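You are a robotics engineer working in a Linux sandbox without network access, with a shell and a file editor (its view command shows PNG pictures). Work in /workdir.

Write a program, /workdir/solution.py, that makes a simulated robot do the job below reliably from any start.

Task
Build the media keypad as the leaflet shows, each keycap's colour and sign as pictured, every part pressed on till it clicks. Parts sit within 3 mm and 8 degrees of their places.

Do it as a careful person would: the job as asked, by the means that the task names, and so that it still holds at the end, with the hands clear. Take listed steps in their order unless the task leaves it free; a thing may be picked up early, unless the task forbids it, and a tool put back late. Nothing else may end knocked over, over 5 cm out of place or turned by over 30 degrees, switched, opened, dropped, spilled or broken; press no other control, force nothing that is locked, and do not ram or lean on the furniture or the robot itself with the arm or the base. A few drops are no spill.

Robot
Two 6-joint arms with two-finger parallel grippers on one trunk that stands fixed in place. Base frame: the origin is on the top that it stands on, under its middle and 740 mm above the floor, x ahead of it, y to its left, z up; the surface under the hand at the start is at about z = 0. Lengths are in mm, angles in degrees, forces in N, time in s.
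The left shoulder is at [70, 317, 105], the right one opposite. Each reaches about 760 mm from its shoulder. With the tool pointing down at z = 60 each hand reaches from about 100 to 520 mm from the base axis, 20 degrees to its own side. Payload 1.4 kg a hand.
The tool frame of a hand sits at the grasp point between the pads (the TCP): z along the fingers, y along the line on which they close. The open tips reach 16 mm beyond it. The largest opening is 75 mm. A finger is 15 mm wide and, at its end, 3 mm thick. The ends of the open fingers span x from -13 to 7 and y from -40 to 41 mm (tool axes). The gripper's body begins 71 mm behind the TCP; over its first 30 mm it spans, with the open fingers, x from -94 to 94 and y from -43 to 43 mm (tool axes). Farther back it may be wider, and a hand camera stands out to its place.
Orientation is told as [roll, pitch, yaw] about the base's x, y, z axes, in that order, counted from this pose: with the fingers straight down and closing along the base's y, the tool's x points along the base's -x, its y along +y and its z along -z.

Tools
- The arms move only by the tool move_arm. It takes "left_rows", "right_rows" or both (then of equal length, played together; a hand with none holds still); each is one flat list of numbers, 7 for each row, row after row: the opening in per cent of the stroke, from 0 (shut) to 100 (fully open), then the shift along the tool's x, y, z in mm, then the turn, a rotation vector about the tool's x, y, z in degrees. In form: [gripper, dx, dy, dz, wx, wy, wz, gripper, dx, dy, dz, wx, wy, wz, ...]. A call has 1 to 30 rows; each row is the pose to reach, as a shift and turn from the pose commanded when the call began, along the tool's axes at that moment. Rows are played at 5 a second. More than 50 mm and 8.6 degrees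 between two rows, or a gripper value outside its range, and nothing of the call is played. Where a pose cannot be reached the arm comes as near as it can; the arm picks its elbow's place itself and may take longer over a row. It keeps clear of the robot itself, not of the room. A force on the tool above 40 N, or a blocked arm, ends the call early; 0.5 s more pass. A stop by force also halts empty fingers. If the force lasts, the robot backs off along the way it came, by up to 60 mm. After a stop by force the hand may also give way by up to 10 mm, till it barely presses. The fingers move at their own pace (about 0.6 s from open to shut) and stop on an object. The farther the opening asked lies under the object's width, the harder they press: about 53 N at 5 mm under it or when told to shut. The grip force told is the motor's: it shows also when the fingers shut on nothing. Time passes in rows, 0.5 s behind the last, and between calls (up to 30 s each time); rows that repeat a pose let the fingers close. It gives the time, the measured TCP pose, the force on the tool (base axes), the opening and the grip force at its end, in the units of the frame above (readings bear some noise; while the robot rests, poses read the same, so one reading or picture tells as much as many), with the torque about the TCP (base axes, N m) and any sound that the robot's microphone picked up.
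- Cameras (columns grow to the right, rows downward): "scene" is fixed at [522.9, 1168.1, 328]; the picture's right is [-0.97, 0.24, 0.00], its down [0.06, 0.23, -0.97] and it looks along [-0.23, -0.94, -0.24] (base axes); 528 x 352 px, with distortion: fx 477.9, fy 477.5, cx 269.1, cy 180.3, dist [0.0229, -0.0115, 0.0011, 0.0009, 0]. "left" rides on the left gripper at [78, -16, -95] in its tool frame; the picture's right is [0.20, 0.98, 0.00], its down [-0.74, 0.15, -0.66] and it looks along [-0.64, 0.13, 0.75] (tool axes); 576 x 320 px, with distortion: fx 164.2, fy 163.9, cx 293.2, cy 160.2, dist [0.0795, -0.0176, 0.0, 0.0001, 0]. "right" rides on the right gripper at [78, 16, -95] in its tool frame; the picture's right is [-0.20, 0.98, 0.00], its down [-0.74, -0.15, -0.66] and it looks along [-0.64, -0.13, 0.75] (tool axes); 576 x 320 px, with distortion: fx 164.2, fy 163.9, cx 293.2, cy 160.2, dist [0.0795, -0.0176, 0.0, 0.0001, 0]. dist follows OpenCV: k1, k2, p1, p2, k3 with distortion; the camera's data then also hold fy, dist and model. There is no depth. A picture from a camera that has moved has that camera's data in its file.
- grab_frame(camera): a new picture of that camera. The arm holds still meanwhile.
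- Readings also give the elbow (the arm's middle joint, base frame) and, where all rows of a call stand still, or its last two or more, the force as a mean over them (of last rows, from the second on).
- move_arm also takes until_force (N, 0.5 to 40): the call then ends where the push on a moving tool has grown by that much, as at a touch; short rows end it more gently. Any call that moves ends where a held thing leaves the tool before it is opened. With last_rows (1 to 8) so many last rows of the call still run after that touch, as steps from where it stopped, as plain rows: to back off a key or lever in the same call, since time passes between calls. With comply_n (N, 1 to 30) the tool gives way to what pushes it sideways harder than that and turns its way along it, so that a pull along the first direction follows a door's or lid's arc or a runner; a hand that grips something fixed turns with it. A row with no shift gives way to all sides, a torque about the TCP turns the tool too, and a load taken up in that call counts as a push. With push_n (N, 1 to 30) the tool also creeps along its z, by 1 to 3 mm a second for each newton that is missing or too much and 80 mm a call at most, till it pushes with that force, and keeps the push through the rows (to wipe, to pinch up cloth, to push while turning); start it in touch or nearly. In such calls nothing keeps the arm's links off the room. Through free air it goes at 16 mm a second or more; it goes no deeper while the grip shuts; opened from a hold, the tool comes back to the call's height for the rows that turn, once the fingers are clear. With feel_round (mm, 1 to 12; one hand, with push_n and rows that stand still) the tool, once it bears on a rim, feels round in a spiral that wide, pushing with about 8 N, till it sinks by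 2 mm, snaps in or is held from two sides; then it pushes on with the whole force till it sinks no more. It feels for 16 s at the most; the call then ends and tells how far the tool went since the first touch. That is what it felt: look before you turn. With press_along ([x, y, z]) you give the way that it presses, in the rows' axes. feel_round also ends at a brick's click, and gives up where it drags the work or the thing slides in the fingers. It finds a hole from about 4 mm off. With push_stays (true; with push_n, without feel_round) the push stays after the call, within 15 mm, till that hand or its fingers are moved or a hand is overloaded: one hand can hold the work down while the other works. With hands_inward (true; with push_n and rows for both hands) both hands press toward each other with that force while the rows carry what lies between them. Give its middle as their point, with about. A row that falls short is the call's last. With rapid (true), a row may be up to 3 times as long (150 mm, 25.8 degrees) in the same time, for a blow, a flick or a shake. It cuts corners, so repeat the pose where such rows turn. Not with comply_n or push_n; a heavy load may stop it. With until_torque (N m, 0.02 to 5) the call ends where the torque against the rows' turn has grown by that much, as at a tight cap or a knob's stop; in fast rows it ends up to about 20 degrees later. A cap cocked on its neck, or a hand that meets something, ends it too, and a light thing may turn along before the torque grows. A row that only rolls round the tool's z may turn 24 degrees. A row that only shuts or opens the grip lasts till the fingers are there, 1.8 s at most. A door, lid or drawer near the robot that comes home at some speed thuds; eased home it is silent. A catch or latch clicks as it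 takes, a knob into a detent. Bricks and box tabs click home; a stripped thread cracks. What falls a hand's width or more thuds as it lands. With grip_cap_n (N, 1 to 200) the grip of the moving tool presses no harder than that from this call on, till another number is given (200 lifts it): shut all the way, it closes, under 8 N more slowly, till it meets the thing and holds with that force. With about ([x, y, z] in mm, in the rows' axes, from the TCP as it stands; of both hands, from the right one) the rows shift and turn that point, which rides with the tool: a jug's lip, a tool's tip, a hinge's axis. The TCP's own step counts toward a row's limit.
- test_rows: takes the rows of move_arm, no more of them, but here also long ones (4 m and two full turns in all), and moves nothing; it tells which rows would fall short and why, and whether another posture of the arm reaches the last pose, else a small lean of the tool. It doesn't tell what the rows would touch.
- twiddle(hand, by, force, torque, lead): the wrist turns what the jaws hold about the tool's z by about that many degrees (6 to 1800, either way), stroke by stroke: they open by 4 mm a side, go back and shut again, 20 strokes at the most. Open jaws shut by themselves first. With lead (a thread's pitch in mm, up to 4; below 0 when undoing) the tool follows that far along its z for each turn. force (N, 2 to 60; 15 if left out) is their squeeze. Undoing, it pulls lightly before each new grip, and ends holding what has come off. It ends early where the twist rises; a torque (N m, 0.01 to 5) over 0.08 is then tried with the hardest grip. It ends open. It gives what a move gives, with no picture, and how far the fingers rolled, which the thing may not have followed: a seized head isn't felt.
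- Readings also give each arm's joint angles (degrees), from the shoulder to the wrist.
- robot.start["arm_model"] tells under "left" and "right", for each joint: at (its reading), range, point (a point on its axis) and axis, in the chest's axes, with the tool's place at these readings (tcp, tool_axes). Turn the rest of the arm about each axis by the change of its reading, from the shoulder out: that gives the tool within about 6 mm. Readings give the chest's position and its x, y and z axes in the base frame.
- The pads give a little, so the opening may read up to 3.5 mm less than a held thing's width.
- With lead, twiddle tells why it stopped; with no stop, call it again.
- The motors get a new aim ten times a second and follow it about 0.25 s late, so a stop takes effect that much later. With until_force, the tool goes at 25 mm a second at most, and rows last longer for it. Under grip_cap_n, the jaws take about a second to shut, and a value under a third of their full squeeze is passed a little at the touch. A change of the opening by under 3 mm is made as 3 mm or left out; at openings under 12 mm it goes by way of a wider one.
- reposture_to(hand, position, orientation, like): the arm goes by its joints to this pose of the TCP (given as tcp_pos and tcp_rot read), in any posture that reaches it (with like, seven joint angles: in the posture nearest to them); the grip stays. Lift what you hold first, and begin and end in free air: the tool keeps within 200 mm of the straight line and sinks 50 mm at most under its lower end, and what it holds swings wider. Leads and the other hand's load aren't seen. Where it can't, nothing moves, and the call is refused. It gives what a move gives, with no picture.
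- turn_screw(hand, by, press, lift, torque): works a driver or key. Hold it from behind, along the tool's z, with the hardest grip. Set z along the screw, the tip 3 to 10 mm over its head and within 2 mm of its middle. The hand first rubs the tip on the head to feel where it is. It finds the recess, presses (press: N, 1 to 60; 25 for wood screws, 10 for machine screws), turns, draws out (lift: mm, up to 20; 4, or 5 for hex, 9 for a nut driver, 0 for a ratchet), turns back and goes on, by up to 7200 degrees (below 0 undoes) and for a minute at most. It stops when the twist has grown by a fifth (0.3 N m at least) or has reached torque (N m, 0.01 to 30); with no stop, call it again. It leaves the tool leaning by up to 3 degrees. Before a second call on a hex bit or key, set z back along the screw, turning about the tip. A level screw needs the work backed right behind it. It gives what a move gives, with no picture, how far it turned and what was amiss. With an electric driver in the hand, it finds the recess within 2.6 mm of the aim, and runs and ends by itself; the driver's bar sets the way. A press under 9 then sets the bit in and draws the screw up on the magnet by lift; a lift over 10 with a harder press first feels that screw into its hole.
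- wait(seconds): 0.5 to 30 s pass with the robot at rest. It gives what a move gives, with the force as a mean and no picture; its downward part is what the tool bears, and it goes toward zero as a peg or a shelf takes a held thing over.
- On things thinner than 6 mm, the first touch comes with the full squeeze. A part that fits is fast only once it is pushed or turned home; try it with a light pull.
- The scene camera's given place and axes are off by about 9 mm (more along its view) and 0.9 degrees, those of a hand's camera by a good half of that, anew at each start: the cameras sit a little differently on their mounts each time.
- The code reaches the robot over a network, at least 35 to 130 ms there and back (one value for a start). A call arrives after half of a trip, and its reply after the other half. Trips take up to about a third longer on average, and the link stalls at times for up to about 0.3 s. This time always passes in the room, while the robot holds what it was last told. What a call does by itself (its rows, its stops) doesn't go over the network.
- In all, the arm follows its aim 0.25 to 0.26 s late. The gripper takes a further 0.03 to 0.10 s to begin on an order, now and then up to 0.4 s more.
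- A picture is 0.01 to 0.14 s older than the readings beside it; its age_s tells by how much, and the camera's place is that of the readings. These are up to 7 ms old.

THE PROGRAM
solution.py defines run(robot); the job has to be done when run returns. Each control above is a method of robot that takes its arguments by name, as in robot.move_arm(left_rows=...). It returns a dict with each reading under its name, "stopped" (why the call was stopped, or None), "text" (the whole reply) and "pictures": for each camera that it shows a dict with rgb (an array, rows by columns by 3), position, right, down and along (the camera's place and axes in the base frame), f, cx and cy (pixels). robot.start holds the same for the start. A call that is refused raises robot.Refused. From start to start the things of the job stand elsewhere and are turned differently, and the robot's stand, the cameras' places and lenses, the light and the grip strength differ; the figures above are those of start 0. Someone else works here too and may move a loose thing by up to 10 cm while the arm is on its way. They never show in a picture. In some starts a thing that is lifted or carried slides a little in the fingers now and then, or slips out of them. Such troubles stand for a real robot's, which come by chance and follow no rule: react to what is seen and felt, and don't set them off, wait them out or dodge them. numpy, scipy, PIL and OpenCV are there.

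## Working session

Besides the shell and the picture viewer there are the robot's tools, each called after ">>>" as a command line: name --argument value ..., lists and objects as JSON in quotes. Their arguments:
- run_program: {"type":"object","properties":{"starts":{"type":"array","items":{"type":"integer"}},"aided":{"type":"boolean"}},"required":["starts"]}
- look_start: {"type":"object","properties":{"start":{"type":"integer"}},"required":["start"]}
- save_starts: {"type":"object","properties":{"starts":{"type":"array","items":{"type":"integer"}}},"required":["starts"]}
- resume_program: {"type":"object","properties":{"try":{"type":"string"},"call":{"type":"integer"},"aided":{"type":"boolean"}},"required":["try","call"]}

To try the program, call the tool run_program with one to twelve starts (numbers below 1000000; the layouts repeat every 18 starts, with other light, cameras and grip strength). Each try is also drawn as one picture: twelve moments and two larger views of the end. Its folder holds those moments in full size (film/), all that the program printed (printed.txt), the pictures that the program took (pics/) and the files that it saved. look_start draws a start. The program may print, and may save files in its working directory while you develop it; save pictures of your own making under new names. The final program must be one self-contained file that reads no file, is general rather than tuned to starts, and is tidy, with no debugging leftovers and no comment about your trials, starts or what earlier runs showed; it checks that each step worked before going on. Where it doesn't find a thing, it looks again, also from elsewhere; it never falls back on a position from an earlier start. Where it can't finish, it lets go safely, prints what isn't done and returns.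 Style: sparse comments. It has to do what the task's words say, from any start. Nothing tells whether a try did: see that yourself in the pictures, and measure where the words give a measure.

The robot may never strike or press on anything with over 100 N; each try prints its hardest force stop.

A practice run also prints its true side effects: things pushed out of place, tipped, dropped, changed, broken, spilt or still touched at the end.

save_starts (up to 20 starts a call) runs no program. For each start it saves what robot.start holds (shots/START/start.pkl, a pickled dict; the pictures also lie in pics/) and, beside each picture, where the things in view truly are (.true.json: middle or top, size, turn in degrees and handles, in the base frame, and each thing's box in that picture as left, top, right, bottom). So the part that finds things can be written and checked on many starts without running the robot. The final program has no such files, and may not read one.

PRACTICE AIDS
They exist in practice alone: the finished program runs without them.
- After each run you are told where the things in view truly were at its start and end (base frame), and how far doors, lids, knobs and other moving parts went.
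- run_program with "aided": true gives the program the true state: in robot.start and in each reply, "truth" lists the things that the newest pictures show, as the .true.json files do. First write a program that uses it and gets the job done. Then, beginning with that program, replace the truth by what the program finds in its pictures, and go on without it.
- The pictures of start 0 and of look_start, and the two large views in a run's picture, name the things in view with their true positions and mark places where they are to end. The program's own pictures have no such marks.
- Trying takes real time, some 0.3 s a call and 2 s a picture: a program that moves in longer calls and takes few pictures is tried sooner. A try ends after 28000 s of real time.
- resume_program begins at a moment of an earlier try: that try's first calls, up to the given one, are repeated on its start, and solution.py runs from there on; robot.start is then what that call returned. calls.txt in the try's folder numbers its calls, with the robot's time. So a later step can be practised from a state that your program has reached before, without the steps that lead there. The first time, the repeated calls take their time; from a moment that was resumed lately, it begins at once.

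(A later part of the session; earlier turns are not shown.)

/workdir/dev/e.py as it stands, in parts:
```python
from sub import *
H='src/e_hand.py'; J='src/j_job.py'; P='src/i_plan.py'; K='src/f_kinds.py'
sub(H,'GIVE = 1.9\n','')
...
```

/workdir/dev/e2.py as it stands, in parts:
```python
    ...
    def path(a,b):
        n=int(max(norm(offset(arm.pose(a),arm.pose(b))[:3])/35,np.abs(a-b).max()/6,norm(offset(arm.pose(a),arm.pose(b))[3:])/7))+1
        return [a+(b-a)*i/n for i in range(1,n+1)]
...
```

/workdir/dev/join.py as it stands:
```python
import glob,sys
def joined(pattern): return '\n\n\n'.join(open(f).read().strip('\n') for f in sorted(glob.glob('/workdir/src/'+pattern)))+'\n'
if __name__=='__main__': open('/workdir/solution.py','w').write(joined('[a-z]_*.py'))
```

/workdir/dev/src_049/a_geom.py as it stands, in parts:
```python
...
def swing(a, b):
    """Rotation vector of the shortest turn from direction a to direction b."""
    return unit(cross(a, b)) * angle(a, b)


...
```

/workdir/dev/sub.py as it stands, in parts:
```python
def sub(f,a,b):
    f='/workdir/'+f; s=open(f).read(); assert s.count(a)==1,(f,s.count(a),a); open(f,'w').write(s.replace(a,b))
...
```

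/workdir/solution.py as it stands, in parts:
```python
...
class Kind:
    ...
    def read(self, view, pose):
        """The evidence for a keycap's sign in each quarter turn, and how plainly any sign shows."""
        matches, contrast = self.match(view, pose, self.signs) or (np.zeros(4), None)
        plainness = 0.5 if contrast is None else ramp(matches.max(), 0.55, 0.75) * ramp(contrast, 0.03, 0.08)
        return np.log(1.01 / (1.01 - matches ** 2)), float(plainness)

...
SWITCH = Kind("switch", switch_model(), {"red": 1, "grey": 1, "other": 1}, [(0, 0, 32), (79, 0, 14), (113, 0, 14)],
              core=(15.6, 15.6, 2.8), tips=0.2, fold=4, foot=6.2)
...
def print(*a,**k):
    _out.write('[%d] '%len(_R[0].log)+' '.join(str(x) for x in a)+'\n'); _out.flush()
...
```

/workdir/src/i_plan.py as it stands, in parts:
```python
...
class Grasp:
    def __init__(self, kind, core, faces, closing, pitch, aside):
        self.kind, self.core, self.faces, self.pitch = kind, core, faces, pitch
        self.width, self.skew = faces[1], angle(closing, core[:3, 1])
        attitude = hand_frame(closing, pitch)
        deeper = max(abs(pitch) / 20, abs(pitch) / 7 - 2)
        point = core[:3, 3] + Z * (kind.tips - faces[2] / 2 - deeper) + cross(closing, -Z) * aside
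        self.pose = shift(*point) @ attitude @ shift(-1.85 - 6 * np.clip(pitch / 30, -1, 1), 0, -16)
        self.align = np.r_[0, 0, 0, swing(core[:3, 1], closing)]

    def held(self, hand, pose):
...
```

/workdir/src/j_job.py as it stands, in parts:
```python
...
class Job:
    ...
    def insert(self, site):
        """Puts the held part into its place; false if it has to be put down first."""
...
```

View /workdir/dev/v.png

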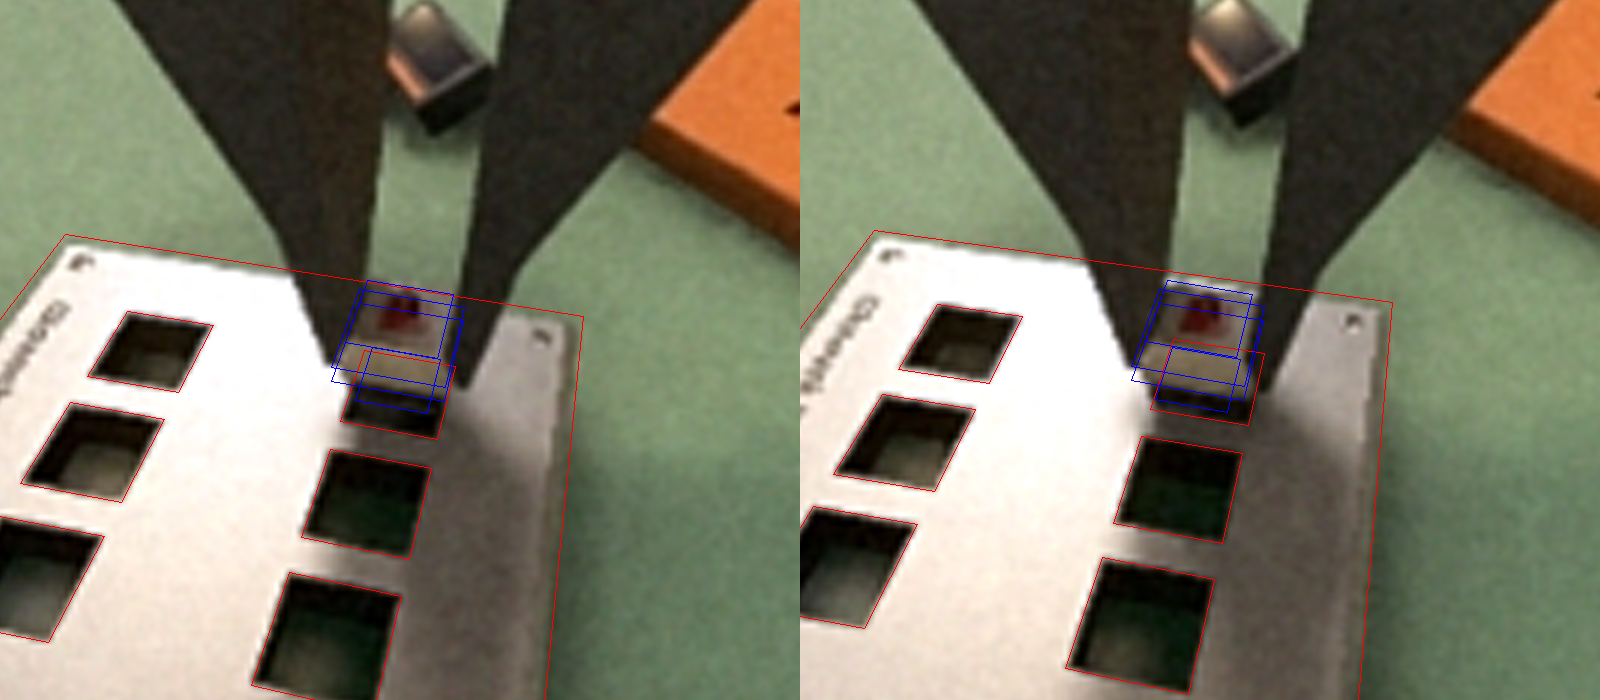

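```bash
cd /workdir && python - <<'E'
import sys; sys.path.insert(0,'dev')
from sub import sub
sub('j_job','''        for tries, aside in enumerate(((0, 0), (0, 0), (0.9, 0), (-0.9, 0), (0, 0.8), (0, -0.8), (1.8, 0), (-1.8, 0))):
''','''        steps = np.array([(0, 0), (0, 0), (1, 0), (-1, 0), (0, 1), (0, -1), (2, 0), (-2, 0), (0, 2), (0, -2)])
        for tries, aside in enumerate(steps * (1.4 if site.kind is SWITCH else 0.9)):
''')
E
cat dev/sub.py; grep -n "steps" src/j_job.py; python dev/join.py; python - <<'E'
s=open('/workdir/solution.py').read(); compile(s,'s','exec')
print(len(s.splitlines()), max(map(len,s.splitlines())))
E
grep -n "#" solution.py; head -30 solution.py; tail -5 solution.py; python -m pyflakes solution.py 2>&1 | head
```

```text
def sub(f,a,b):
    f='/workdir/'+f; s=open(f).read(); assert s.count(a)==1,(f,s.count(a),a); open(f,'w').write(s.replace(a,b))
def between(f,a,b,new):
    f='/workdir/'+f; s=open(f).read(); assert s.count(a)==1,(f,s.count(a),a); i=s.index(a); j=s.index(b,i+1) if b else len(s); open(f,'w').write(s[:i]+new+s[j:])
2241 120
559:        # In glaring light, orange loses the red that the camera cannot record.
929:            self.stay(2)  # A nearly straight arm is slow to come to rest.
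947:        # The pads meet things a little beyond the fingers' visible ends.
963:        # The hand's shadow lies unevenly on a held keycap, so its faces take their colours from the picture.
1996:        # The full squeeze can shoot a switch out of the fingertips by its tapered top.
"""Builds the media keypad with the left arm.

The things are found by matching drawn models with the pictures. The case and the holder serve to gauge the arm.
Each part is then picked, laid down for a better grasp if need be, and pressed into its place till it clicks.
Lengths are in mm, angles in degrees; poses are 4 x 4 matrices in the base frame.
"""
import copy
import heapq
import itertools
import math

import cv2
import numpy as np
from scipy.spatial.transform import Rotation

X, Y, Z = np.eye(3)


def turn(vector):
    """Rotation matrix of a rotation vector in degrees."""
    return cv2.Rodrigues(np.radians(np.asarray(vector, float)))[0]


def turn_vector(R):
    sine = np.array([R[2, 1] - R[1, 2], R[0, 2] - R[2, 0], R[1, 0] - R[0, 1]]) / 2
    cosine = (R[0, 0] + R[1, 1] + R[2, 2] - 1) / 2
    if cosine < -0.99:
        return Rotation.from_matrix(R[:3, :3]).as_rotvec(degrees=True)
    return unit(sine) * math.degrees(math.atan2(norm(sine), cosine))

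        print("Not fitted: " + ", ".join(missing) if missing else "The keypad is built.")


def run(robot):
    Job(robot).work()
python3.13: No module named pyflakesTraceback (most recent call last):
  File "<stdin>", line 3, in <module>
  File "/workdir/dev/sub.py", line 2, in sub
    f='/workdir/'+f; s=open(f).read(); assert s.count(a)==1,(f,s.count(a),a); open(f,'w').write(s.replace(a,b))
                       ~~~~^^^
FileNotFoundError: [Errno 2] No such file or directory: '/workdir/j_job'
```

```bash
cd /workdir && python - <<'E'
import sys; sys.path.insert(0,'dev')
from sub import sub
sub('src/j_job.py','''        for tries, aside in enumerate(((0, 0), (0, 0), (0.9, 0), (-0.9, 0), (0, 0.8), (0, -0.8), (1.8, 0), (-1.8, 0))):
''','''        steps = np.array([(0, 0), (0, 0), (1, 0), (-1, 0), (0, 1), (0, -1), (2, 0), (-2, 0), (0, 2), (0, -2)])
        for tries, aside in enumerate(steps * (1.3 if site.kind is SWITCH else 0.9)):
''')
E
grep -n "steps" src/j_job.py; python dev/join.py; python - <<'E'
import ast,builtins,collections
s=open('/workdir/solution.py').read(); compile(s,'s','exec')
print(len(s.splitlines()), max(map(len,s.splitlines())))
t=ast.parse(s)
defs=collections.Counter(); uses=collections.Counter()
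for n in ast.walk(t):
    if isinstance(n,(ast.FunctionDef,ast.ClassDef)): defs[n.name]+=1
    elif isinstance(n,ast.Name):
        (uses if isinstance(n.ctx,ast.Load) else defs)[n.id]+=1
    elif isinstance(n,ast.Attribute):
        (uses if isinstance(n.ctx,ast.Load) else defs)[n.attr]+=1
    elif isinstance(n,ast.arg): defs[n.arg]+=1
print('unused',[d for d in defs if d not in uses])
E
grep -n "open(\|pickle\|truth\|print(" solution.py; cp -r src dev/src_053
```

```text
295:        steps = np.array([(0, 0), (0, 0), (1, 0), (-1, 0), (0, 1), (0, -1), (2, 0), (-2, 0), (0, 2), (0, -2)])
296:        for tries, aside in enumerate(steps * (1.3 if site.kind is SWITCH else 0.9)):
2242 120
unused ['run', '__init__', '_', 'align']
2209:                        print(f"{site.name}: pressed home, but no click was heard")
2215:                print(f"{site.name}: {mishap}; trying again")
2235:            print(f"Stopped: {stuck}.")
2238:        print("Not fitted: " + ", ".join(missing) if missing else "The keypad is built.")
```

```bash
cd /workdir && python - <<'E'
import sys; sys.path.insert(0,'dev')
from sub import sub
sub('src/i_plan.py','''        self.align = np.r_[0, 0, 0, swing(core[:3, 1], closing)]
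''','')
E
grep -n "align" src/*.py dev/rec.py dev/x0.py dev/f1.py; python dev/join.py; cat src/a_geom.py src/d_arm.py src/g_room.py | head -360
```

```text
"""Builds the media keypad with the left arm.

The things are found by matching drawn models with the pictures. The case and the holder serve to gauge the arm.
Each part is then picked, laid down for a better grasp if need be, and pressed into its place till it clicks.
Lengths are in mm, angles in degrees; poses are 4 x 4 matrices in the base frame.
"""
import copy
import heapq
import itertools
import math

import cv2
import numpy as np
from scipy.spatial.transform import Rotation

X, Y, Z = np.eye(3)


def turn(vector):
    """Rotation matrix of a rotation vector in degrees."""
    return cv2.Rodrigues(np.radians(np.asarray(vector, float)))[0]


def turn_vector(R):
    sine = np.array([R[2, 1] - R[1, 2], R[0, 2] - R[2, 0], R[1, 0] - R[0, 1]]) / 2
    cosine = (R[0, 0] + R[1, 1] + R[2, 2] - 1) / 2
    if cosine < -0.99:
        return Rotation.from_matrix(R[:3, :3]).as_rotvec(degrees=True)
    return unit(sine) * math.degrees(math.atan2(norm(sine), cosine))


def cross(a, b):
    return a[..., [1, 2, 0]] * b[..., [2, 0, 1]] - a[..., [2, 0, 1]] * b[..., [1, 2, 0]]


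def frame(R=None, p=(0, 0, 0)):
    T = np.eye(4)
    if R is not None:
        T[:3, :3] = R
    T[:3, 3] = p
    return T


def shift(x, y, z):
    return frame(None, (x, y, z))


def spin(x, y, z):
    return frame(turn((x, y, z)))


DOWN = spin(0, 180, 0)


def inverse(T):
    return frame(T[:3, :3].T, -T[:3, :3].T @ T[:3, 3])


def place(T, points):
    return np.asarray(points, float) @ T[:3, :3].T + T[:3, 3]


def raised(pose, height):
    return shift(0, 0, height) @ pose


def nudge(T, step):
    """T moved by step[:3] and turned about its own origin by step[3:], both in the outer frame."""
    return frame(turn(step[3:]) @ T[:3, :3], T[:3, 3] + step[:3])


def offset(A, B):
    """The step that takes B to A."""
    return np.concatenate([A[:3, 3] - B[:3, 3], turn_vector(A[:3, :3] @ B[:3, :3].T)])


def norm(v):
    return math.hypot(*v)


def unit(v):
    return np.asarray(v, float) / max(norm(v), 1e-9)


def angle(a, b):
    return math.degrees(math.acos(min(max(unit(a) @ unit(b), -1), 1)))


def heading(v):
    return math.degrees(math.atan2(v[1], v[0]))


def wrap(a, period=360):
    return (a + period / 2) % period - period / 2


def swing(a, b):
    """Rotation vector of the shortest turn from direction a to direction b."""
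    return unit(cross(a, b)) * angle(a, b)


def level(T, z):
    """The pose laid flat at a height."""
    return shift(*T[:2, 3], z) @ spin(0, 0, heading(T[:3, 0]))


def squared(R):
    u, _, vt = np.linalg.svd(R)
    return u @ vt


class Arm:
    """Kinematics of the left arm, from the robot's own description."""

    JOINTS = [0, 1, 3, 4, 5, 6]

    def __init__(self, start):
        model, chest = start["arm_model"]["left"], np.array(start["chest position"])
        self.rest, self.limits, self.points, self.axes = (
            np.array(model[key], float)[self.JOINTS] for key in ("at", "range", "point", "axis"))
        self.points += chest
        self.axes /= np.linalg.norm(self.axes, axis=1, keepdims=True)
        self.tool = frame(squared(np.array(model["tool_axes"]).T), model["tcp"] + chest)
        self.root = self.points[0] * (1, 1, 0)
        gap = self.points[4] - self.points[5]
        self.wrist = place(inverse(self.tool), self.points[5] + self.axes[5] * (gap @ self.axes[5]))
        self.length = np.linalg.norm(np.diff([*self.points[1:4], place(self.tool, self.wrist)], axis=0), axis=1).sum()

    def chain(self, q):
        """The tool's pose, and a point and the direction of each joint's axis."""
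        R, t = np.eye(3), np.zeros(3)
        points, axes = np.empty((6, 3)), np.empty((6, 3))
        for i, step in enumerate(self.axes * (q - self.rest)[:, None]):
            points[i], axes[i] = R @ self.points[i] + t, R @ self.axes[i]
            R = R @ turn(step)
            t = points[i] - R @ self.points[i]
        return frame(R, t) @ self.tool, points, axes

    def pose(self, q):
        return self.chain(q)[0]

    def rates(self, q, point=None):
        """The tool's pose, and how a point on it shifts and turns for a degree of each joint."""
        T, points, axes = self.chain(q)
        return T, np.vstack([np.radians(cross(axes, (T[:3, 3] if point is None else point) - points)).T, axes.T])

    def solve(self, T, near=None):
        """Joint angles for a pose, or None if it lies beyond the arm's length."""
        if norm(place(T, self.wrist) - self.points[1]) > self.length:
            return None
        if near is None:
            swung = heading(place(T, self.wrist) - self.root) - heading(place(self.tool, self.wrist) - self.root)
            near = np.array([self.rest[0] + wrap(swung) * self.axes[0, 2], 35, 120, 50, 90, 0])
            near[5] = turn_vector(T[:3, :3] @ self.pose(near)[:3, :3].T) @ self.chain(near)[2][5]
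        q = np.array(near, float)
        for _ in range(25):
            now, J = self.rates(q)
            error = offset(T, now)
            if norm(error) < 0.01:
                q[5] = wrap(q[5])
                return q
            step = np.linalg.solve(J.T @ J + 1e-4 * np.eye(6), J.T @ error)
            q += step * min(1, 25 / np.abs(step).max())
        return None

    def room(self, q):
        """Degrees left to the nearest joint limit."""
        return -99 if q is None else float(np.minimum(q - self.limits[:, 0], self.limits[:, 1] - q).min())

    def weight(self, q):
        """Gravity's torque at each joint."""
        T, p, axes = self.chain(q)
        centres = np.array([(p[1] + p[2]) / 2, (p[2] + p[3]) / 2, p[3], p[5], place(T, (-44, 0, -95))])
        loads = np.triu(np.ones((6, 5)), -1) * [1.4, 1.0, 0.5, 0.4, 0.7] * 9.81e-3
        return (cross(loads @ centres - loads.sum(1)[:, None] * p, -Z) * axes).sum(1)


def finger_points():
    """One finger's surface, with y counted outward from its pad."""
    points = []
    for z in (16.8, 13, 10, 7, 4, 0, -5, -12, -20, -30, -42, -52):
        back, front, inner, outer, rear = (np.interp(z, FINGER[:, 0], column) for column in FINGER.T[1:])
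        for share in np.linspace(0, 1, 5 if z > 5 else 7):
            x = front + (back - front) * share
            points += [(x, inner, z), (x, outer + (rear + 1 - outer) * share, z)]
    return np.array(points)


def box_points(low, high, counts):
    return np.array(list(itertools.product(*(np.linspace(*ends) for ends in zip(low, high, counts)))))


TIPS = finger_points()
BODY = np.vstack([box_points((-94, -43, -150), (-20, 43, -71), (3, 3, 3)),
                  box_points((-20, -60, -101), (30, 60, -66), (2, 4, 2)),
                  box_points((64, -30, -110), (94, -2, -80), (2, 2, 2)),
                  circle(-170, 120, n=8), circle(-240, 120, n=8)])
OUTLINE = np.vstack([BODY, box_points((-4, -20, 16), (8, 20, 16), (2, 2, 1)), oblong(-50, 72, 90, (-28, 0))])
HEADROOM = 50.0


def fingers_at(*widths):
    return np.vstack([TIPS * (1, side, 1) + (0, side * width / 2, 0) for width in widths for side in (1, -1)])


class Block:
    """A box that the hand keeps clear of."""

    def __init__(self, pose, low, high, margin=0.0):
        low, high = np.array(low, float), np.array(high, float)
        self.pose = pose @ shift(*(low + high) / 2)
        self.inward, self.half, self.margin = inverse(self.pose), (high - low) / 2, margin

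    def gap(self, points):
        beyond = np.abs(place(self.inward, points)) - self.half
        return float((np.linalg.norm(np.maximum(beyond, 0), axis=1) + np.minimum(beyond.max(1), 0)).min()) - self.margin

    def under(self, points, aside):
        """The height of an upright block, widened a little, beneath each point."""
        within = (np.abs(place(self.inward, points))[:, :2] < self.half[:2] + aside).all(1)
        return within * (self.pose[2, 3] + self.half[2])


def prism(points):
    (x, y), (w, d), yaw = cv2.minAreaRect(np.float32(points[:, :2]))
    return Block(shift(x, y, 0) @ spin(0, 0, yaw), (-w / 2, -d / 2, 0), (w / 2, d / 2, points[:, 2].max()))


def gap(blocks, points):
    return min(block.gap(points) for block in blocks)


class Room:
    """What stands on the table, and the ways past it."""

    def __init__(self, hand):
        self.hand, self.arm, self.low, self.parts = hand, hand.arm, {}, []
        self.tall = {"pole": Block(np.eye(4), (-1, -1, 0), (1, 1, 600), 52),
                     "base": Block(shift(*self.arm.root), (-1, -1, 0), (1, 1, 165), 66)}
        self.dice = np.random.default_rng(0)

    def allows(self, q, pose, slack=0.0):
        return (self.arm.room(q) > 4 - slack / 3 and 14 - slack < q[2] < 147 + slack / 2
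                and gap(self.tall.values(), place(pose, OUTLINE)) > -slack)

    def reaches(self, *poses, slack=0.0):
        return all(self.allows(self.hand.joints(pose), pose, slack) for pose in poses)

    def blocks(self, near, without=None):
        blocks = sum(self.low.values(), [part.block for part in self.parts if part is not without])
        return [block for block in blocks if block.gap([near]) < 170]

    @staticmethod
    def headroom(blocks, points, aside):
        """How far the points can go straight down."""
        points = points[points[:, 2] < points[:, 2].min() + 40]
        return float((points[:, 2] - np.max([0 * points[:, 2]] + [b.under(points, aside) for b in blocks], 0)).min())

    def floor(self, point):
        tops = [self.low[name][0] for name in ("case", "holder", "tray") if name in self.low]
        return max([0.0] + [2 * top.half[2] for top in tops if top.gap([np.r_[point[:2], 2]]) < 0])

    def floors(self, kind, eye, spot):
        """What a part seen at a spot could lie on, and whether it would be sunk into it."""
        def over(height):
            return eye + (spot - eye) * (height + 6 - eye[2]) / (spot[2] - eye[2])

        for fitted in self.low["case"][:1:-1]:
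            height = 2 * fitted.half[2] - 2.5
            if fitted.gap([over(height) * (1, 1, 0.5)]) < -1:
                return [(height, False)]
        floors = []
        for height in (0, TRAY_FLOOR, HOLDER_HEIGHT, CASE_HEIGHT):
            if any(abs(self.floor(over(height) + aside) - height) < 0.1 for aside in circle(0, 10, n=6)):
                floors += [(height, sunk) for sunk in (False, True) if not sunk or kind.foot and height > 10]
        return floors or [(0, False)]

    def unhidden(self, view, spot):
        """The view without those pixels of the holder or the case that may lie in front of a spot beside it."""
        for name, look, height in (("holder", "orange", HOLDER_HEIGHT), ("case", "case", CASE_HEIGHT)):
            if name in self.low and -5 < self.low[name][0].gap([spot * (1, 1, 0.6)]) < 30:
                view, rays = copy.copy(view), view.lens.rays @ view.pose[:3, :3].T
                slope = np.hypot(rays[..., 0], rays[..., 1]) / np.maximum(-rays[..., 2], 0.05)
                nearer = slope * (view.pose[2, 3] - height) < norm((spot - view.pose[:3, 3])[:2]) + 3
                own = cv2.morphologyEx(np.uint8(view.looks[look] > 0.5), cv2.MORPH_OPEN, np.ones((5, 5), np.uint8))
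                view.valid = view.valid * ~(nearer & (cv2.dilate(own, np.ones((3, 3), np.uint8)) > 0))
        return view

    def above(self, pose, load=()):
        """The pose lifted until the fingertips and their load pass over everything low."""
        lowest = place(pose, np.vstack([OUTLINE, *load]))[:, 2].min()
        return shift(0, 0, max(HEADROOM - lowest, 0)) @ pose

    def route(self, start, goal, load):
        """Joint stations that lead to a goal, no lower and no nearer to tall things than its ends are; or None."""
        points, ends = np.vstack([OUTLINE, *load]), [self.hand.gauge.hand(q, 0) for q in (start, goal)]
        floor = min([HEADROOM] + [place(pose, points)[:, 2].min() for pose in ends]) - 4
        slack = 6 + max(-gap(self.tall.values(), place(ends[0], OUTLINE)), 0)

        def free(a, b):
            poses = ((q, self.hand.gauge.hand(q, 0)) for q in np.linspace(a, b, int(np.abs(b - a).max() / 3) + 3)[1:-1])
            return all(self.allows(q, pose, slack) and place(pose, points)[:, 2].min() > floor for q, pose in poses)

        if free(start, goal):
            return [goal]
        for spread in np.linspace(2, 25, 400):
            via = start + (goal - start) * self.dice.uniform(0.2, 0.8) + self.dice.normal(0, spread, 6)
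            if self.arm.room(via) > 2 and free(via, goal) and free(start, via):
                return [via, goal]
        return None

    def leant(self, pose):
        """The pose, leant outward if the wrist would else meet its stop."""
        outward = np.r_[0, 0, 0, unit(cross(pose[:3, 3] - self.arm.root, Z))]
        poses = (nudge(pose, lean * outward) for lean in (0, 2, 4, 7, 10))
        return next((other for other in poses if self.arm.room(self.hand.joints(other)) > 1.5), pose)

    def lift(self, load=()):
        """Straight up out of the low things, as far as the arm reaches."""
        hand = self.hand
        for share in (1, 0.7, 0.4):
            pose = self.leant(nudge(hand.pose, share * offset(self.above(hand.pose, load), hand.pose)))
            if pose[2, 3] < hand.pose[2, 3] + 4:
                return True
            q = hand.joints(pose)
            if self.allows(q, pose, 8) and (q[2] > 32 or share < 0.5):
                return hand.go([pose], stride=14)
        return True

    def travel(self, pose, load=()):
        hand, goal = self.hand, self.hand.joints(pose)
        stations = goal is not None and self.lift(load) and self.route(hand.q, goal, load)
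        if not stations:
            return False
        aims = hand.aims(stations, 34)
        return hand.send(aims + aims[-1:])

    def lookout(self, point, distance, yaw, pitch, beyond, load):
        """A pose near the one asked from which the hand's camera sees a point well, or None."""
        facing = shift(*point) @ spin(0, 0, heading(point - self.arm.root))
        options = itertools.product(range(-20, 41, 10), (1, 0.6, 0), (0, 40, 80, -40), (0, 25, -25, 70, -70))
        for lean, share, back, aside in sorted(options, key=lambda o: abs(o[0] - pitch) + abs(yaw) * (1 - o[1]) / 2
                                               + abs(o[2]) / 3 + abs(o[3])):
            pose = (facing @ shift(-back, 0, 0) @ spin(0, -lean, 0) @ spin(0, 0, yaw * share + aside)
                    @ shift(beyond, 0, distance) @ DOWN)
            pose = self.above(pose, load)
            if self.reaches(pose):
                return pose
        return None
```

>>> run_program --starts '[323,324,325,326,327,328,329,330]' --aided false

```text
start 323: the program ran to its end; ended at 1250 s after 711 calls; force stops 0; side effects: none; picture: runs/053_start323/film.png
truly, at the start (base frame, mm): keypad case middle [367.0, 319.0, 14.0], turned -87.0 degrees; key switch middle [621.0, 452.0, 8.0], turned -111.0 degrees; key switch middle [673.0, 498.0, 8.0], turned 43.0 degrees; key switch middle [617.0, 497.0, 8.0], turned -39.0 degrees; key switch middle [544.0, 611.0, 8.0], turned 108.0 degrees; key switch middle [467.0, 531.0, 8.0], turned 169.0 degrees; key switch middle [533.0, 422.0, 9.0], turned 132.0 degrees; blue keycap middle [175.0, 209.0, 9.0], turned -133.0 degrees; green keycap middle [243.0, 211.0, 9.0], turned -133.0 degrees; purple keycap middle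 [143.0, 174.0, 9.0], turned -133.0 degrees; yellow keycap middle [178.0, 141.0, 9.0], turned -133.0 degrees; red keycap middle [208.0, 244.0, 9.0], turned -133.0 degrees; white keycap middle [211.0, 176.0, 9.0], turned -133.0 degrees; display module middle [449.0, 421.0, 9.0], turned -125.0 degrees; copper knob middle [126.0, 121.0, 12.0], turned -133.0 degrees; keycap tray middle [177.0, 175.0, 5.0], turned -133.0 degrees
truly, at the end (base frame, mm): keypad case middle [367.0, 319.0, 14.0], turned -87.0 degrees; key switch middle [347.0, 341.0, 19.0], turned 4.0 degrees; key switch middle [348.0, 322.0, 19.0], turned 93.0 degrees; key switch middle [346.0, 360.0, 19.0], turned 3.0 degrees; key switch middle [386.0, 324.0, 19.0], turned -176.0 degrees; key switch middle [384.0, 362.0, 19.0], turned -177.0 degrees; key switch middle [385.0, 343.0, 19.0], turned -177.0 degrees; blue keycap middle [384.0, 362.0, 28.0], turned -85.0 degrees; green keycap middle [385.0, 343.0, 28.0], turned -86.0 degrees; purple keycap middle [386.0, 324.0, 28.0], turned -87.0 degrees; yellow keycap middle [346.0, 360.0, 28.0], turned -87.0 degrees; red keycap middle [347.0, 341.0, 28.0], turned -86.0 degrees; white keycap middle [348.0, 322.0, 28.0], turned -88.0 degrees; display module middle [389.0, 282.0, 19.0], turned -88.0 degrees; copper knob middle [349.0, 280.0, 25.0], turned -120.0 degrees; keycap tray middle [177.0, 175.0, 5.0], turned -133.0 degrees
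The keypad is built.

start 324: the program ran to its end; ended at 1056 s after 644 calls; force stops 0; side effects: none; picture: runs/053_start324/film.png
truly, at the start (base frame, mm): keypad case middle [353.0, 346.0, 14.0], turned -33.0 degrees; key switch middle [571.0, 353.0, 8.0], turned 78.0 degrees; key switch middle [542.0, 387.0, 8.0], turned 105.0 degrees; key switch middle [605.0, 435.0, 8.0], turned -139.0 degrees; key switch middle [525.0, 589.0, 8.0], turned 51.0 degrees; key switch middle [492.0, 561.0, 8.0], turned 102.0 degrees; key switch middle [478.0, 353.0, 8.0], turned -20.0 degrees; blue keycap middle [154.0, 168.0, 9.0], turned -128.0 degrees; green keycap middle [221.0, 176.0, 9.0], turned -128.0 degrees; purple keycap middle [124.0, 130.0, 9.0], turned -128.0 degrees; yellow keycap middle [162.0, 100.0, 9.0], turned -128.0 degrees; red keycap middle [183.0, 206.0, 9.0], turned -128.0 degrees; white keycap middle [192.0, 138.0, 9.0], turned -128.0 degrees; display module middle [374.0, 455.0, 10.0], turned 66.0 degrees; copper knob middle [112.0, 76.0, 12.0], turned -128.0 degrees; switch holder middle [495.0, 467.0, 6.0], turned -135.0 degrees
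truly, at the end (base frame, mm): keypad case middle [353.0, 346.0, 14.0], turned -34.0 degrees; key switch middle [307.0, 354.0, 19.0], turned -33.0 degrees; key switch middle [344.0, 375.0, 19.0], turned 56.0 degrees; key switch middle [339.0, 332.0, 19.0], turned 147.0 degrees; key switch middle [323.0, 343.0, 19.0], turned -33.0 degrees; key switch middle [360.0, 364.0, 19.0], turned 56.0 degrees; key switch middle [328.0, 385.0, 19.0], turned -34.0 degrees; blue keycap middle [328.0, 385.0, 28.0], turned -34.0 degrees; green keycap middle [344.0, 375.0, 28.0], turned -33.0 degrees; purple keycap middle [360.0, 364.0, 28.0], turned -35.0 degrees; yellow keycap middle [307.0, 354.0, 28.0], turned -34.0 degrees; red keycap middle [323.0, 343.0, 28.0], turned -33.0 degrees; white keycap middle [339.0, 332.0, 28.0], turned -34.0 degrees; display module middle [396.0, 342.0, 19.0], turned -35.0 degrees; copper knob middle [373.0, 308.0, 25.0], turned -37.0 degrees; switch holder middle [494.0, 466.0, 6.0], turned -135.0 degrees
The keypad is built.

start 325: the program ran to its end; ended at 1021 s after 599 calls; force stops 0; side effects: none; picture: runs/053_start325/film.png
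truly, at the start (base frame, mm): keypad case middle [388.0, 297.0, 14.0], turned 105.0 degrees; key switch middle [597.0, 411.0, 8.0], turned 98.0 degrees; key switch middle [552.0, 433.0, 8.0], turned -30.0 degrees; key switch middle [582.0, 460.0, 8.0], turned 105.0 degrees; key switch middle [558.0, 572.0, 14.0], turned -144.0 degrees; key switch middle [501.0, 374.0, 8.0], turned -177.0 degrees; key switch middle [480.0, 515.0, 14.0], turned -144.0 degrees; blue keycap middle [192.0, 200.0, 9.0], turned -119.0 degrees; green keycap middle [257.0, 219.0, 9.0], turned -119.0 degrees; purple keycap middle [169.0, 158.0, 9.0], turned -119.0 degrees; yellow keycap middle [211.0, 135.0, 9.0], turned -119.0 degrees; red keycap middle [215.0, 242.0, 9.0], turned -119.0 degrees; white keycap middle [234.0, 177.0, 9.0], turned -119.0 degrees; display module middle [406.0, 448.0, 10.0], turned 93.0 degrees; copper knob middle [166.0, 102.0, 12.0], turned -119.0 degrees; switch holder middle [512.0, 509.0, 6.0], turned -144.0 degrees
truly, at the end (base frame, mm): keypad case middle [388.0, 297.0, 14.0], turned 104.0 degrees; key switch middle [417.0, 261.0, 19.0], turned 14.0 degrees; key switch middle [371.0, 289.0, 19.0], turned -76.0 degrees; key switch middle [412.0, 280.0, 19.0], turned 15.0 degrees; key switch middle [408.0, 298.0, 19.0], turned 104.0 degrees; blue keycap middle [380.0, 252.0, 28.0], turned 105.0 degrees; green keycap middle [376.0, 270.0, 28.0], turned 104.0 degrees; purple keycap middle [371.0, 289.0, 28.0], turned 104.0 degrees; yellow keycap middle [417.0, 261.0, 28.0], turned 103.0 degrees; red keycap middle [412.0, 280.0, 28.0], turned 102.0 degrees; white keycap middle [408.0, 298.0, 28.0], turned 103.0 degrees; display module middle [360.0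, 329.0, 19.0], turned 104.0 degrees; copper knob middle [398.0, 339.0, 25.0], turned -93.0 degrees; switch holder middle [514.0, 509.0, 6.0], turned -144.0 degrees; keypad leaflet middle [527.0, 92.0, 133.0], turned -121.0 degrees; keycap tray middle [202.0, 167.0, 5.0], turned -119.0 degrees
The keypad is built.

start 326: the program ran to its end; ended at 1208 s after 696 calls; force stops 0; side effects: none; picture: runs/053_start326/film.png
truly, at the start (base frame, mm): keypad case middle [306.0, 279.0, 14.0], turned -62.0 degrees; key switch middle [593.0, 529.0, 10.0], turned 90.0 degrees; key switch middle [552.0, 367.0, 8.0], turned -100.0 degrees; key switch middle [646.0, 482.0, 8.0], turned 175.0 degrees; key switch middle [522.0, 588.0, 8.0], turned -16.0 degrees; key switch middle [466.0, 549.0, 8.0], turned -47.0 degrees; key switch middle [377.0, 445.0, 8.0], turned 166.0 degrees; blue keycap middle [160.0, 180.0, 9.0], turned -139.0 degrees; green keycap middle [228.0, 176.0, 9.0], turned -139.0 degrees; purple keycap middle [124.0, 149.0, 9.0], turned -139.0 degrees; yellow keycap middle [155.0, 113.0, 9.0], turned -139.0 degrees; red keycap middle [196.0, 212.0, 9.0], turned -139.0 degrees; white keycap middle [191.0, 144.0, 9.0], turned -139.0 degrees; display module middle [425.0, 495.0, 6.0], turned 136.0 degrees; copper knob middle [102.0, 98.0, 12.0], turned -139.0 degrees; switch holder middle [495.0, 467.0, 6.0], turned -135.0 degrees
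truly, at the end (base frame, mm): keypad case middle [307.0, 280.0, 14.0], turned -63.0 degrees; key switch middle [271.0, 309.0, 19.0], turned 28.0 degrees; key switch middle [322.0, 292.0, 19.0], turned -62.0 degrees; key switch middle [279.0, 292.0, 19.0], turned 27.0 degrees; key switch middle [288.0, 275.0, 19.0], turned -62.0 degrees; key switch middle [313.0, 309.0, 19.0], turned 28.0 degrees; key switch middle [304.0, 326.0, 19.0], turned 118.0 degrees; blue keycap middle [304.0, 326.0, 28.0], turned -64.0 degrees; green keycap middle [313.0, 309.0, 28.0], turned -62.0 degrees; purple keycap middle [322.0, 292.0, 28.0], turned -62.0 degrees; yellow keycap middle [271.0, 309.0, 28.0], turned -62.0 degrees; red keycap middle [279.0, 292.0, 28.0], turned -64.0 degrees; white keycap middle [288.0, 275.0, 28.0], turned -62.0 degrees; display module middle [342.0, 255.0, 19.0], turned -61.0 degrees; copper knob middle [307.0, 237.0, 25.0], turned -142.0 degrees; keypad leaflet middle [458.0, 100.0, 133.0], turned -126.0 degrees
switch 4: a finger met something; trying again
The keypad is built.

start 327: the program ran to its end; ended at 1137 s after 701 calls; force stops 0; side effects: none; picture: runs/053_start327/film.png
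truly, at the start (base frame, mm): keypad case middle [367.0, 286.0, 14.0], turned 161.0 degrees; key switch middle [589.0, 421.0, 8.0], turned 160.0 degrees; key switch middle [645.0, 431.0, 8.0], turned 26.0 degrees; key switch middle [604.0, 486.0, 8.0], turned 38.0 degrees; key switch middle [411.0, 482.0, 8.0], turned 132.0 degrees; key switch middle [458.0, 525.0, 8.0], turned 112.0 degrees; key switch middle [462.0, 468.0, 14.0], turned -135.0 degrees; blue keycap middle [126.0, 191.0, 9.0], turned -130.0 degrees; green keycap middle [193.0, 198.0, 9.0], turned -130.0 degrees; purple keycap middle [95.0, 154.0, 9.0], turned -130.0 degrees; yellow keycap middle [132.0, 124.0, 9.0], turned -130.0 degrees; red keycap middle [156.0, 228.0, 9.0], turned -130.0 degrees; white keycap middle [163.0, 161.0, 9.0], turned -130.0 degrees; display module middle [533.0, 529.0, 14.0], turned 32.0 degrees; copper knob middle [82.0, 100.0, 12.0], turned -130.0 degrees; switch holder middle [495.0, 467.0, 6.0], turned -135.0 degrees
truly, at the end (base frame, mm): keypad case middle [367.0, 286.0, 14.0], turned 162.0 degrees; key switch middle [413.0, 291.0, 19.0], turned 162.0 degrees; key switch middle [377.0, 303.0, 19.0], turned -18.0 degrees; key switch middle [395.0, 297.0, 19.0], turned -18.0 degrees; key switch middle [365.0, 267.0, 19.0], turned -19.0 degrees; blue keycap middle [401.0, 255.0, 28.0], turned 161.0 degrees; green keycap middle [383.0, 261.0, 28.0], turned 161.0 degrees; purple keycap middle [365.0, 267.0, 28.0], turned 161.0 degrees; yellow keycap middle [413.0, 291.0, 28.0], turned 160.0 degrees; red keycap middle [395.0, 297.0, 28.0], turned 162.0 degrees; white keycap middle [377.0, 303.0, 28.0], turned 163.0 degrees; display module middle [325.0,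 279.0, 20.0], turned 162.0 degrees; copper knob middle [337.0, 317.0, 25.0], turned -136.0 degrees; switch holder middle [495.0, 466.0, 6.0], turned -136.0 degrees; keypad leaflet middle [488.0, 116.0, 133.0], turned -136.0 degrees; keycap tray middle [127.0, 156.0, 5.0], turned -130.0 degrees
The keypad is built.

start 328: the program ran to its end; ended at 1252 s after 716 calls; force stops 0; side effects: none; picture: runs/053_start328/film.png
truly, at the start (base frame, mm): keypad case middle [433.0, 318.0, 14.0], turned -57.0 degrees; key switch middle [658.0, 478.0, 8.0], turned -139.0 degrees; key switch middle [640.0, 510.0, 8.0], turned -58.0 degrees; key switch middle [609.0, 444.0, 8.0], turned -111.0 degrees; key switch middle [564.0, 588.0, 14.0], turned -134.0 degrees; key switch middle [482.0, 390.0, 8.0], turned 12.0 degrees; key switch middle [548.0, 425.0, 8.0], turned -75.0 degrees; blue keycap middle [211.0, 234.0, 9.0], turned -129.0 degrees; green keycap middle [278.0, 241.0, 9.0], turned -129.0 degrees; purple keycap middle [181.0, 197.0, 9.0], turned -129.0 degrees; yellow keycap middle [218.0, 166.0, 9.0], turned -129.0 degrees; red keycap middle [241.0, 271.0, 9.0], turned -129.0 degrees; white keycap middle [248.0, 203.0, 9.0], turned -129.0 degrees; display module middle [429.0, 501.0, 10.0], turned -72.0 degrees; copper knob middle [167.0, 143.0, 12.0], turned -129.0 degrees; keycap tray middle [214.0, 200.0, 5.0], turned -129.0 degrees
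truly, at the end (base frame, mm): keypad case middle [433.0, 321.0, 14.0], turned -59.0 degrees; key switch middle [405.0, 331.0, 19.0], turned 121.0 degrees; key switch middle [395.0, 347.0, 19.0], turned -150.0 degrees; key switch middle [448.0, 334.0, 19.0], turned 121.0 degrees; key switch middle [415.0, 314.0, 19.0], turned 120.0 degrees; key switch middle [428.0, 367.0, 19.0], turned 31.0 degrees; key switch middle [438.0, 350.0, 19.0], turned 120.0 degrees; blue keycap middle [428.0, 367.0, 28.0], turned -59.0 degrees; green keycap middle [438.0, 350.0, 28.0], turned -60.0 degrees; purple keycap middle [448.0, 334.0, 28.0], turned -60.0 degrees; yellow keycap middle [395.0, 347.0, 28.0], turned -60.0 degrees; red keycap middle [405.0, 331.0, 28.0], turned -60.0 degrees; white keycap middle [415.0, 314.0, 28.0], turned -58.0 degrees; display module middle [470.0, 298.0, 19.0], turned -59.0 degrees; copper knob middle [436.0, 278.0, 25.0], turned -92.0 degrees; keypad leaflet middle [552.0, 135.0, 133.0], turned -137.0 degrees
switch 4: the fingers shut on nothing; trying again
The keypad is built.

start 329: the program ran to its end; ended at 1059 s after 623 calls; force stops 0; side effects: none; picture: runs/053_start329/film.png
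truly, at the start (base frame, mm): keypad case middle [298.0, 308.0, 14.0], turned 125.0 degrees; key switch middle [593.0, 388.0, 8.0], turned -156.0 degrees; key switch middle [541.0, 404.0, 8.0], turned 54.0 degrees; key switch middle [607.0, 448.0, 8.0], turned -172.0 degrees; key switch middle [547.0, 574.0, 14.0], turned -123.0 degrees; key switch middle [432.0, 497.0, 8.0], turned 142.0 degrees; key switch middle [480.0, 537.0, 8.0], turned -132.0 degrees; blue keycap middle [160.0, 191.0, 9.0], turned -130.0 degrees; green keycap middle [228.0, 197.0, 9.0], turned -130.0 degrees; purple keycap middle [129.0, 155.0, 9.0], turned -130.0 degrees; yellow keycap middle [165.0, 124.0, 9.0], turned -130.0 degrees; red keycap middle [191.0, 228.0, 9.0], turned -130.0 degrees; white keycap middle [197.0, 160.0, 9.0], turned -130.0 degrees; display module middle [430.0, 373.0, 6.0], turned 166.0 degrees; copper knob middle [115.0, 101.0, 12.0], turned -130.0 degrees; keypad leaflet middle [490.0, 58.0, 133.0], turned -124.0 degrees
truly, at the end (base frame, mm): keypad case middle [298.0, 308.0, 14.0], turned 125.0 degrees; key switch middle [338.0, 284.0, 19.0], turned 34.0 degrees; key switch middle [285.0, 294.0, 19.0], turned 35.0 degrees; key switch middle [327.0, 300.0, 19.0], turned 125.0 degrees; key switch middle [316.0, 315.0, 19.0], turned 125.0 degrees; blue keycap middle [307.0, 263.0, 28.0], turned 123.0 degrees; green keycap middle [296.0, 278.0, 28.0], turned 124.0 degrees; purple keycap middle [285.0, 294.0, 28.0], turned 124.0 degrees; yellow keycap middle [338.0, 284.0, 28.0], turned 124.0 degrees; red keycap middle [327.0, 300.0, 28.0], turned 124.0 degrees; white keycap middle [316.0, 315.0, 28.0], turned 125.0 degrees; display module middle [261.0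, 328.0, 20.0], turned 123.0 degrees; copper knob middle [293.0, 351.0, 25.0], turned -120.0 degrees; keycap tray middle [161.0, 159.0, 5.0], turned -130.0 degrees; switch holder middle [529.0, 495.0, 6.0], turned -124.0 degrees; keypad leaflet middle [490.0, 58.0, 133.0], turned -124.0 degrees
The keypad is built.

start 330: the program ran to its end; ended at 1098 s after 684 calls; force stops 0; side effects: none; picture: runs/053_start330/film.png
truly, at the start (base frame, mm): keypad case middle [329.0, 291.0, 14.0], turned 2.0 degrees; key switch middle [567.0, 394.0, 8.0], turned 135.0 degrees; key switch middle [612.0, 485.0, 8.0], turned -89.0 degrees; key switch middle [557.0, 431.0, 8.0], turned -12.0 degrees; key switch middle [394.0, 401.0, 8.0], turned -92.0 degrees; key switch middle [445.0, 515.0, 8.0], turned -132.0 degrees; key switch middle [462.0, 468.0, 14.0], turned -135.0 degrees; blue keycap middle [153.0, 188.0, 9.0], turned -145.0 degrees; green keycap middle [220.0, 176.0, 9.0], turned -145.0 degrees; purple keycap middle [114.0, 160.0, 9.0], turned -145.0 degrees; yellow keycap middle [141.0, 121.0, 9.0], turned -145.0 degrees; red keycap middle [192.0, 216.0, 9.0], turned -145.0 degrees; white keycap middle [181.0, 149.0, 9.0], turned -145.0 degrees; display module middle [510.0, 589.0, 10.0], turned 55.0 degrees; copper knob middle [87.0, 112.0, 12.0], turned -145.0 degrees; keypad leaflet middle [458.0, 34.0, 133.0], turned -142.0 degrees
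truly, at the end (base frame, mm): keypad case middle [329.0, 291.0, 14.0], turned 2.0 degrees; key switch middle [326.0, 272.0, 19.0], turned -177.0 degrees; key switch middle [324.0, 310.0, 19.0], turned 3.0 degrees; key switch middle [305.0, 309.0, 19.0], turned 92.0 degrees; key switch middle [286.0, 308.0, 19.0], turned -87.0 degrees; blue keycap middle [286.0, 308.0, 28.0], turned 2.0 degrees; green keycap middle [305.0, 309.0, 28.0], turned 2.0 degrees; purple keycap middle [324.0, 310.0, 28.0], turned 1.0 degrees; yellow keycap middle [288.0, 270.0, 28.0], turned 2.0 degrees; red keycap middle [307.0, 271.0, 28.0], turned 2.0 degrees; white keycap middle [326.0, 272.0, 28.0], turned 2.0 degrees; display module middle [367.0, 313.0, 19.0], turned 2.0 degrees; copper knob middle [368.0, 272.0, 25.0], turned -112.0 degrees; keypad leaflet middle [458.0, 34.0, 133.0], turned -142.0 degrees; switch holder middle [495.0, 467.0, 6.0], turned -135.0 degrees; keycap tray middle [147.0, 155.0, 5.0], turned -145.0 degrees
The keypad is built.
```

View /workdir/runs/053_start330/film.png

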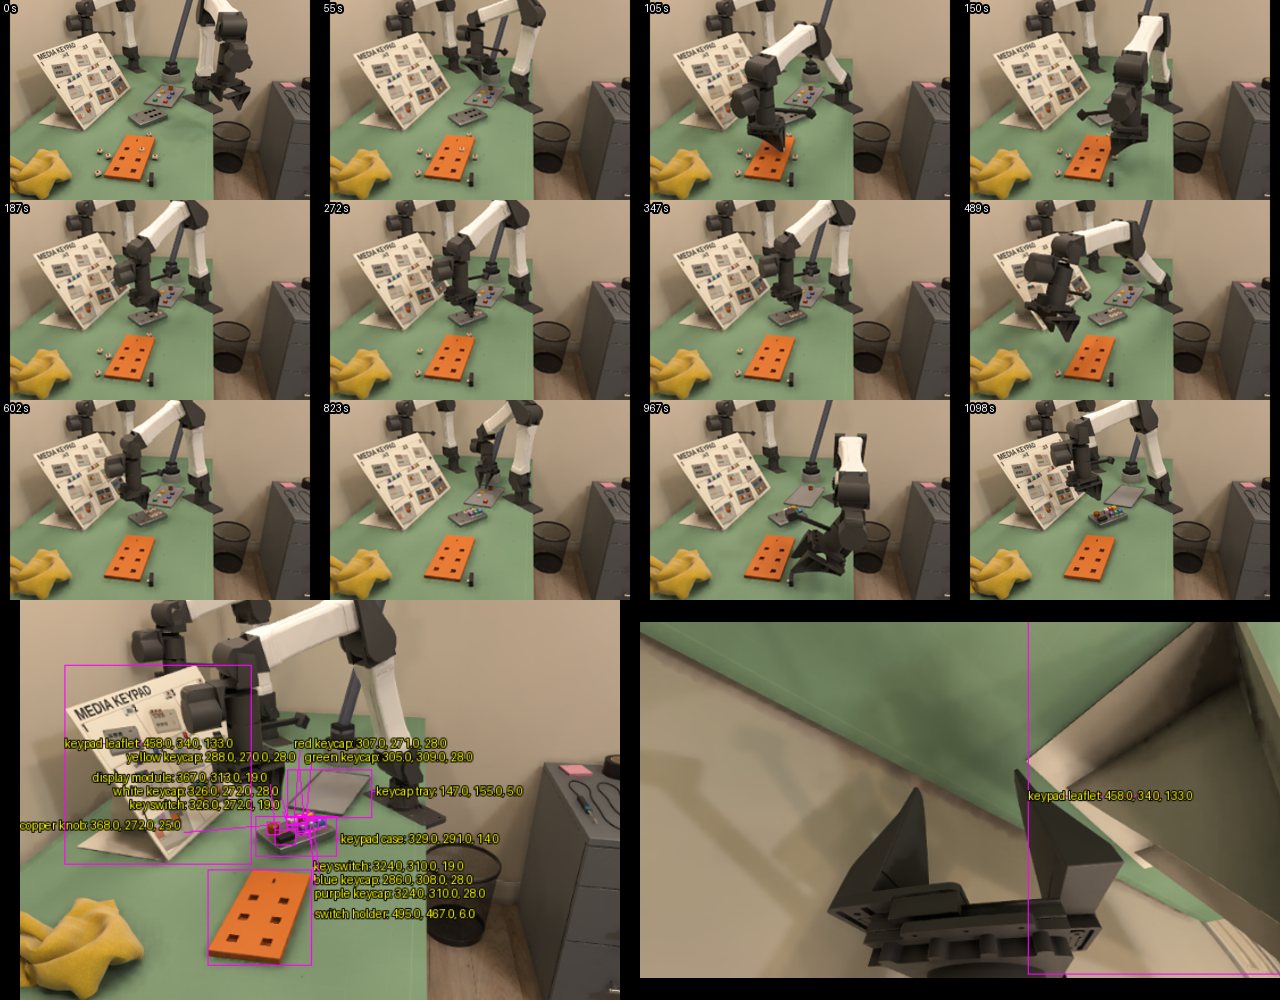

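```bash
cd /workdir; cp solution.py dev/final_053.py; ls runs/053_start330 runs/053_start330/film; for d in runs/053_*; do echo $d $(grep -c "snap" $d/calls.txt) $(grep -o "heard: [a-z ]*" $d/calls.txt | sort | uniq -c | tr '\n' ' '); done; head -5 runs/053_start330/calls.txt | cut -c1-300
```

```text
runs/053_start330:
calls.txt
film
film.png
pics
printed.txt
solution.py

runs/053_start330/film:
00_0s.png
01_55s.png
02_105s.png
03_150s.png
04_187s.png
05_272s.png
06_347s.png
07_489s.png
08_602s.png
09_823s.png
10_967s.png
11_1098s.png
runs/053_start323 0
runs/053_start324 0
runs/053_start325 0
runs/053_start326 0
runs/053_start327 0
runs/053_start328 0
runs/053_start329 0
runs/053_start330 0
1 9.6 s move_arm
2 9.6 s grab_frame
3 13.9 s move_arm
4 14.0 s grab_frame
5 19.6 s move_arm
```

```bash
cd /workdir && python - <<'E'
import glob,cv2,numpy as np
ims=[]
for s in (330,323,327,329):
    f=sorted(glob.glob(f'runs/053_start{s}/pics/*_left.png'))[-1]
    im=cv2.imread(f)[::-1,::-1]
    h,w=im.shape[:2]
    ims.append(cv2.resize(im[60:290,150:420],None,fx=2.8,fy=2.8,interpolation=cv2.INTER_CUBIC))
cv2.imwrite('dev/v.png',np.vstack([np.hstack(ims[:2]),np.hstack(ims[2:])]))
E
ls dev/*.png pics | head -30; ls runs/004_start2 runs/004_start2/pics | head -30
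```

```text
dev/scene0.png
dev/scene1.png
dev/scene2.png
dev/v.png
dev/v1.png
dev/v2.png

pics:
runs/004_start2:
calls.txt
film
film.png
log.pkl
pics
printed.txt
solution.py

runs/004_start2/pics:
000_left.json
000_left.png
000_right.json
000_right.png
000_scene.json
000_scene.png
005_left.json
005_left.png
007_left.json
007_left.png
009_left.json
009_left.png
011_left.json
011_left.png
014_left.json
014_left.png
016_left.json
016_left.png
018_left.json
018_left.png
```

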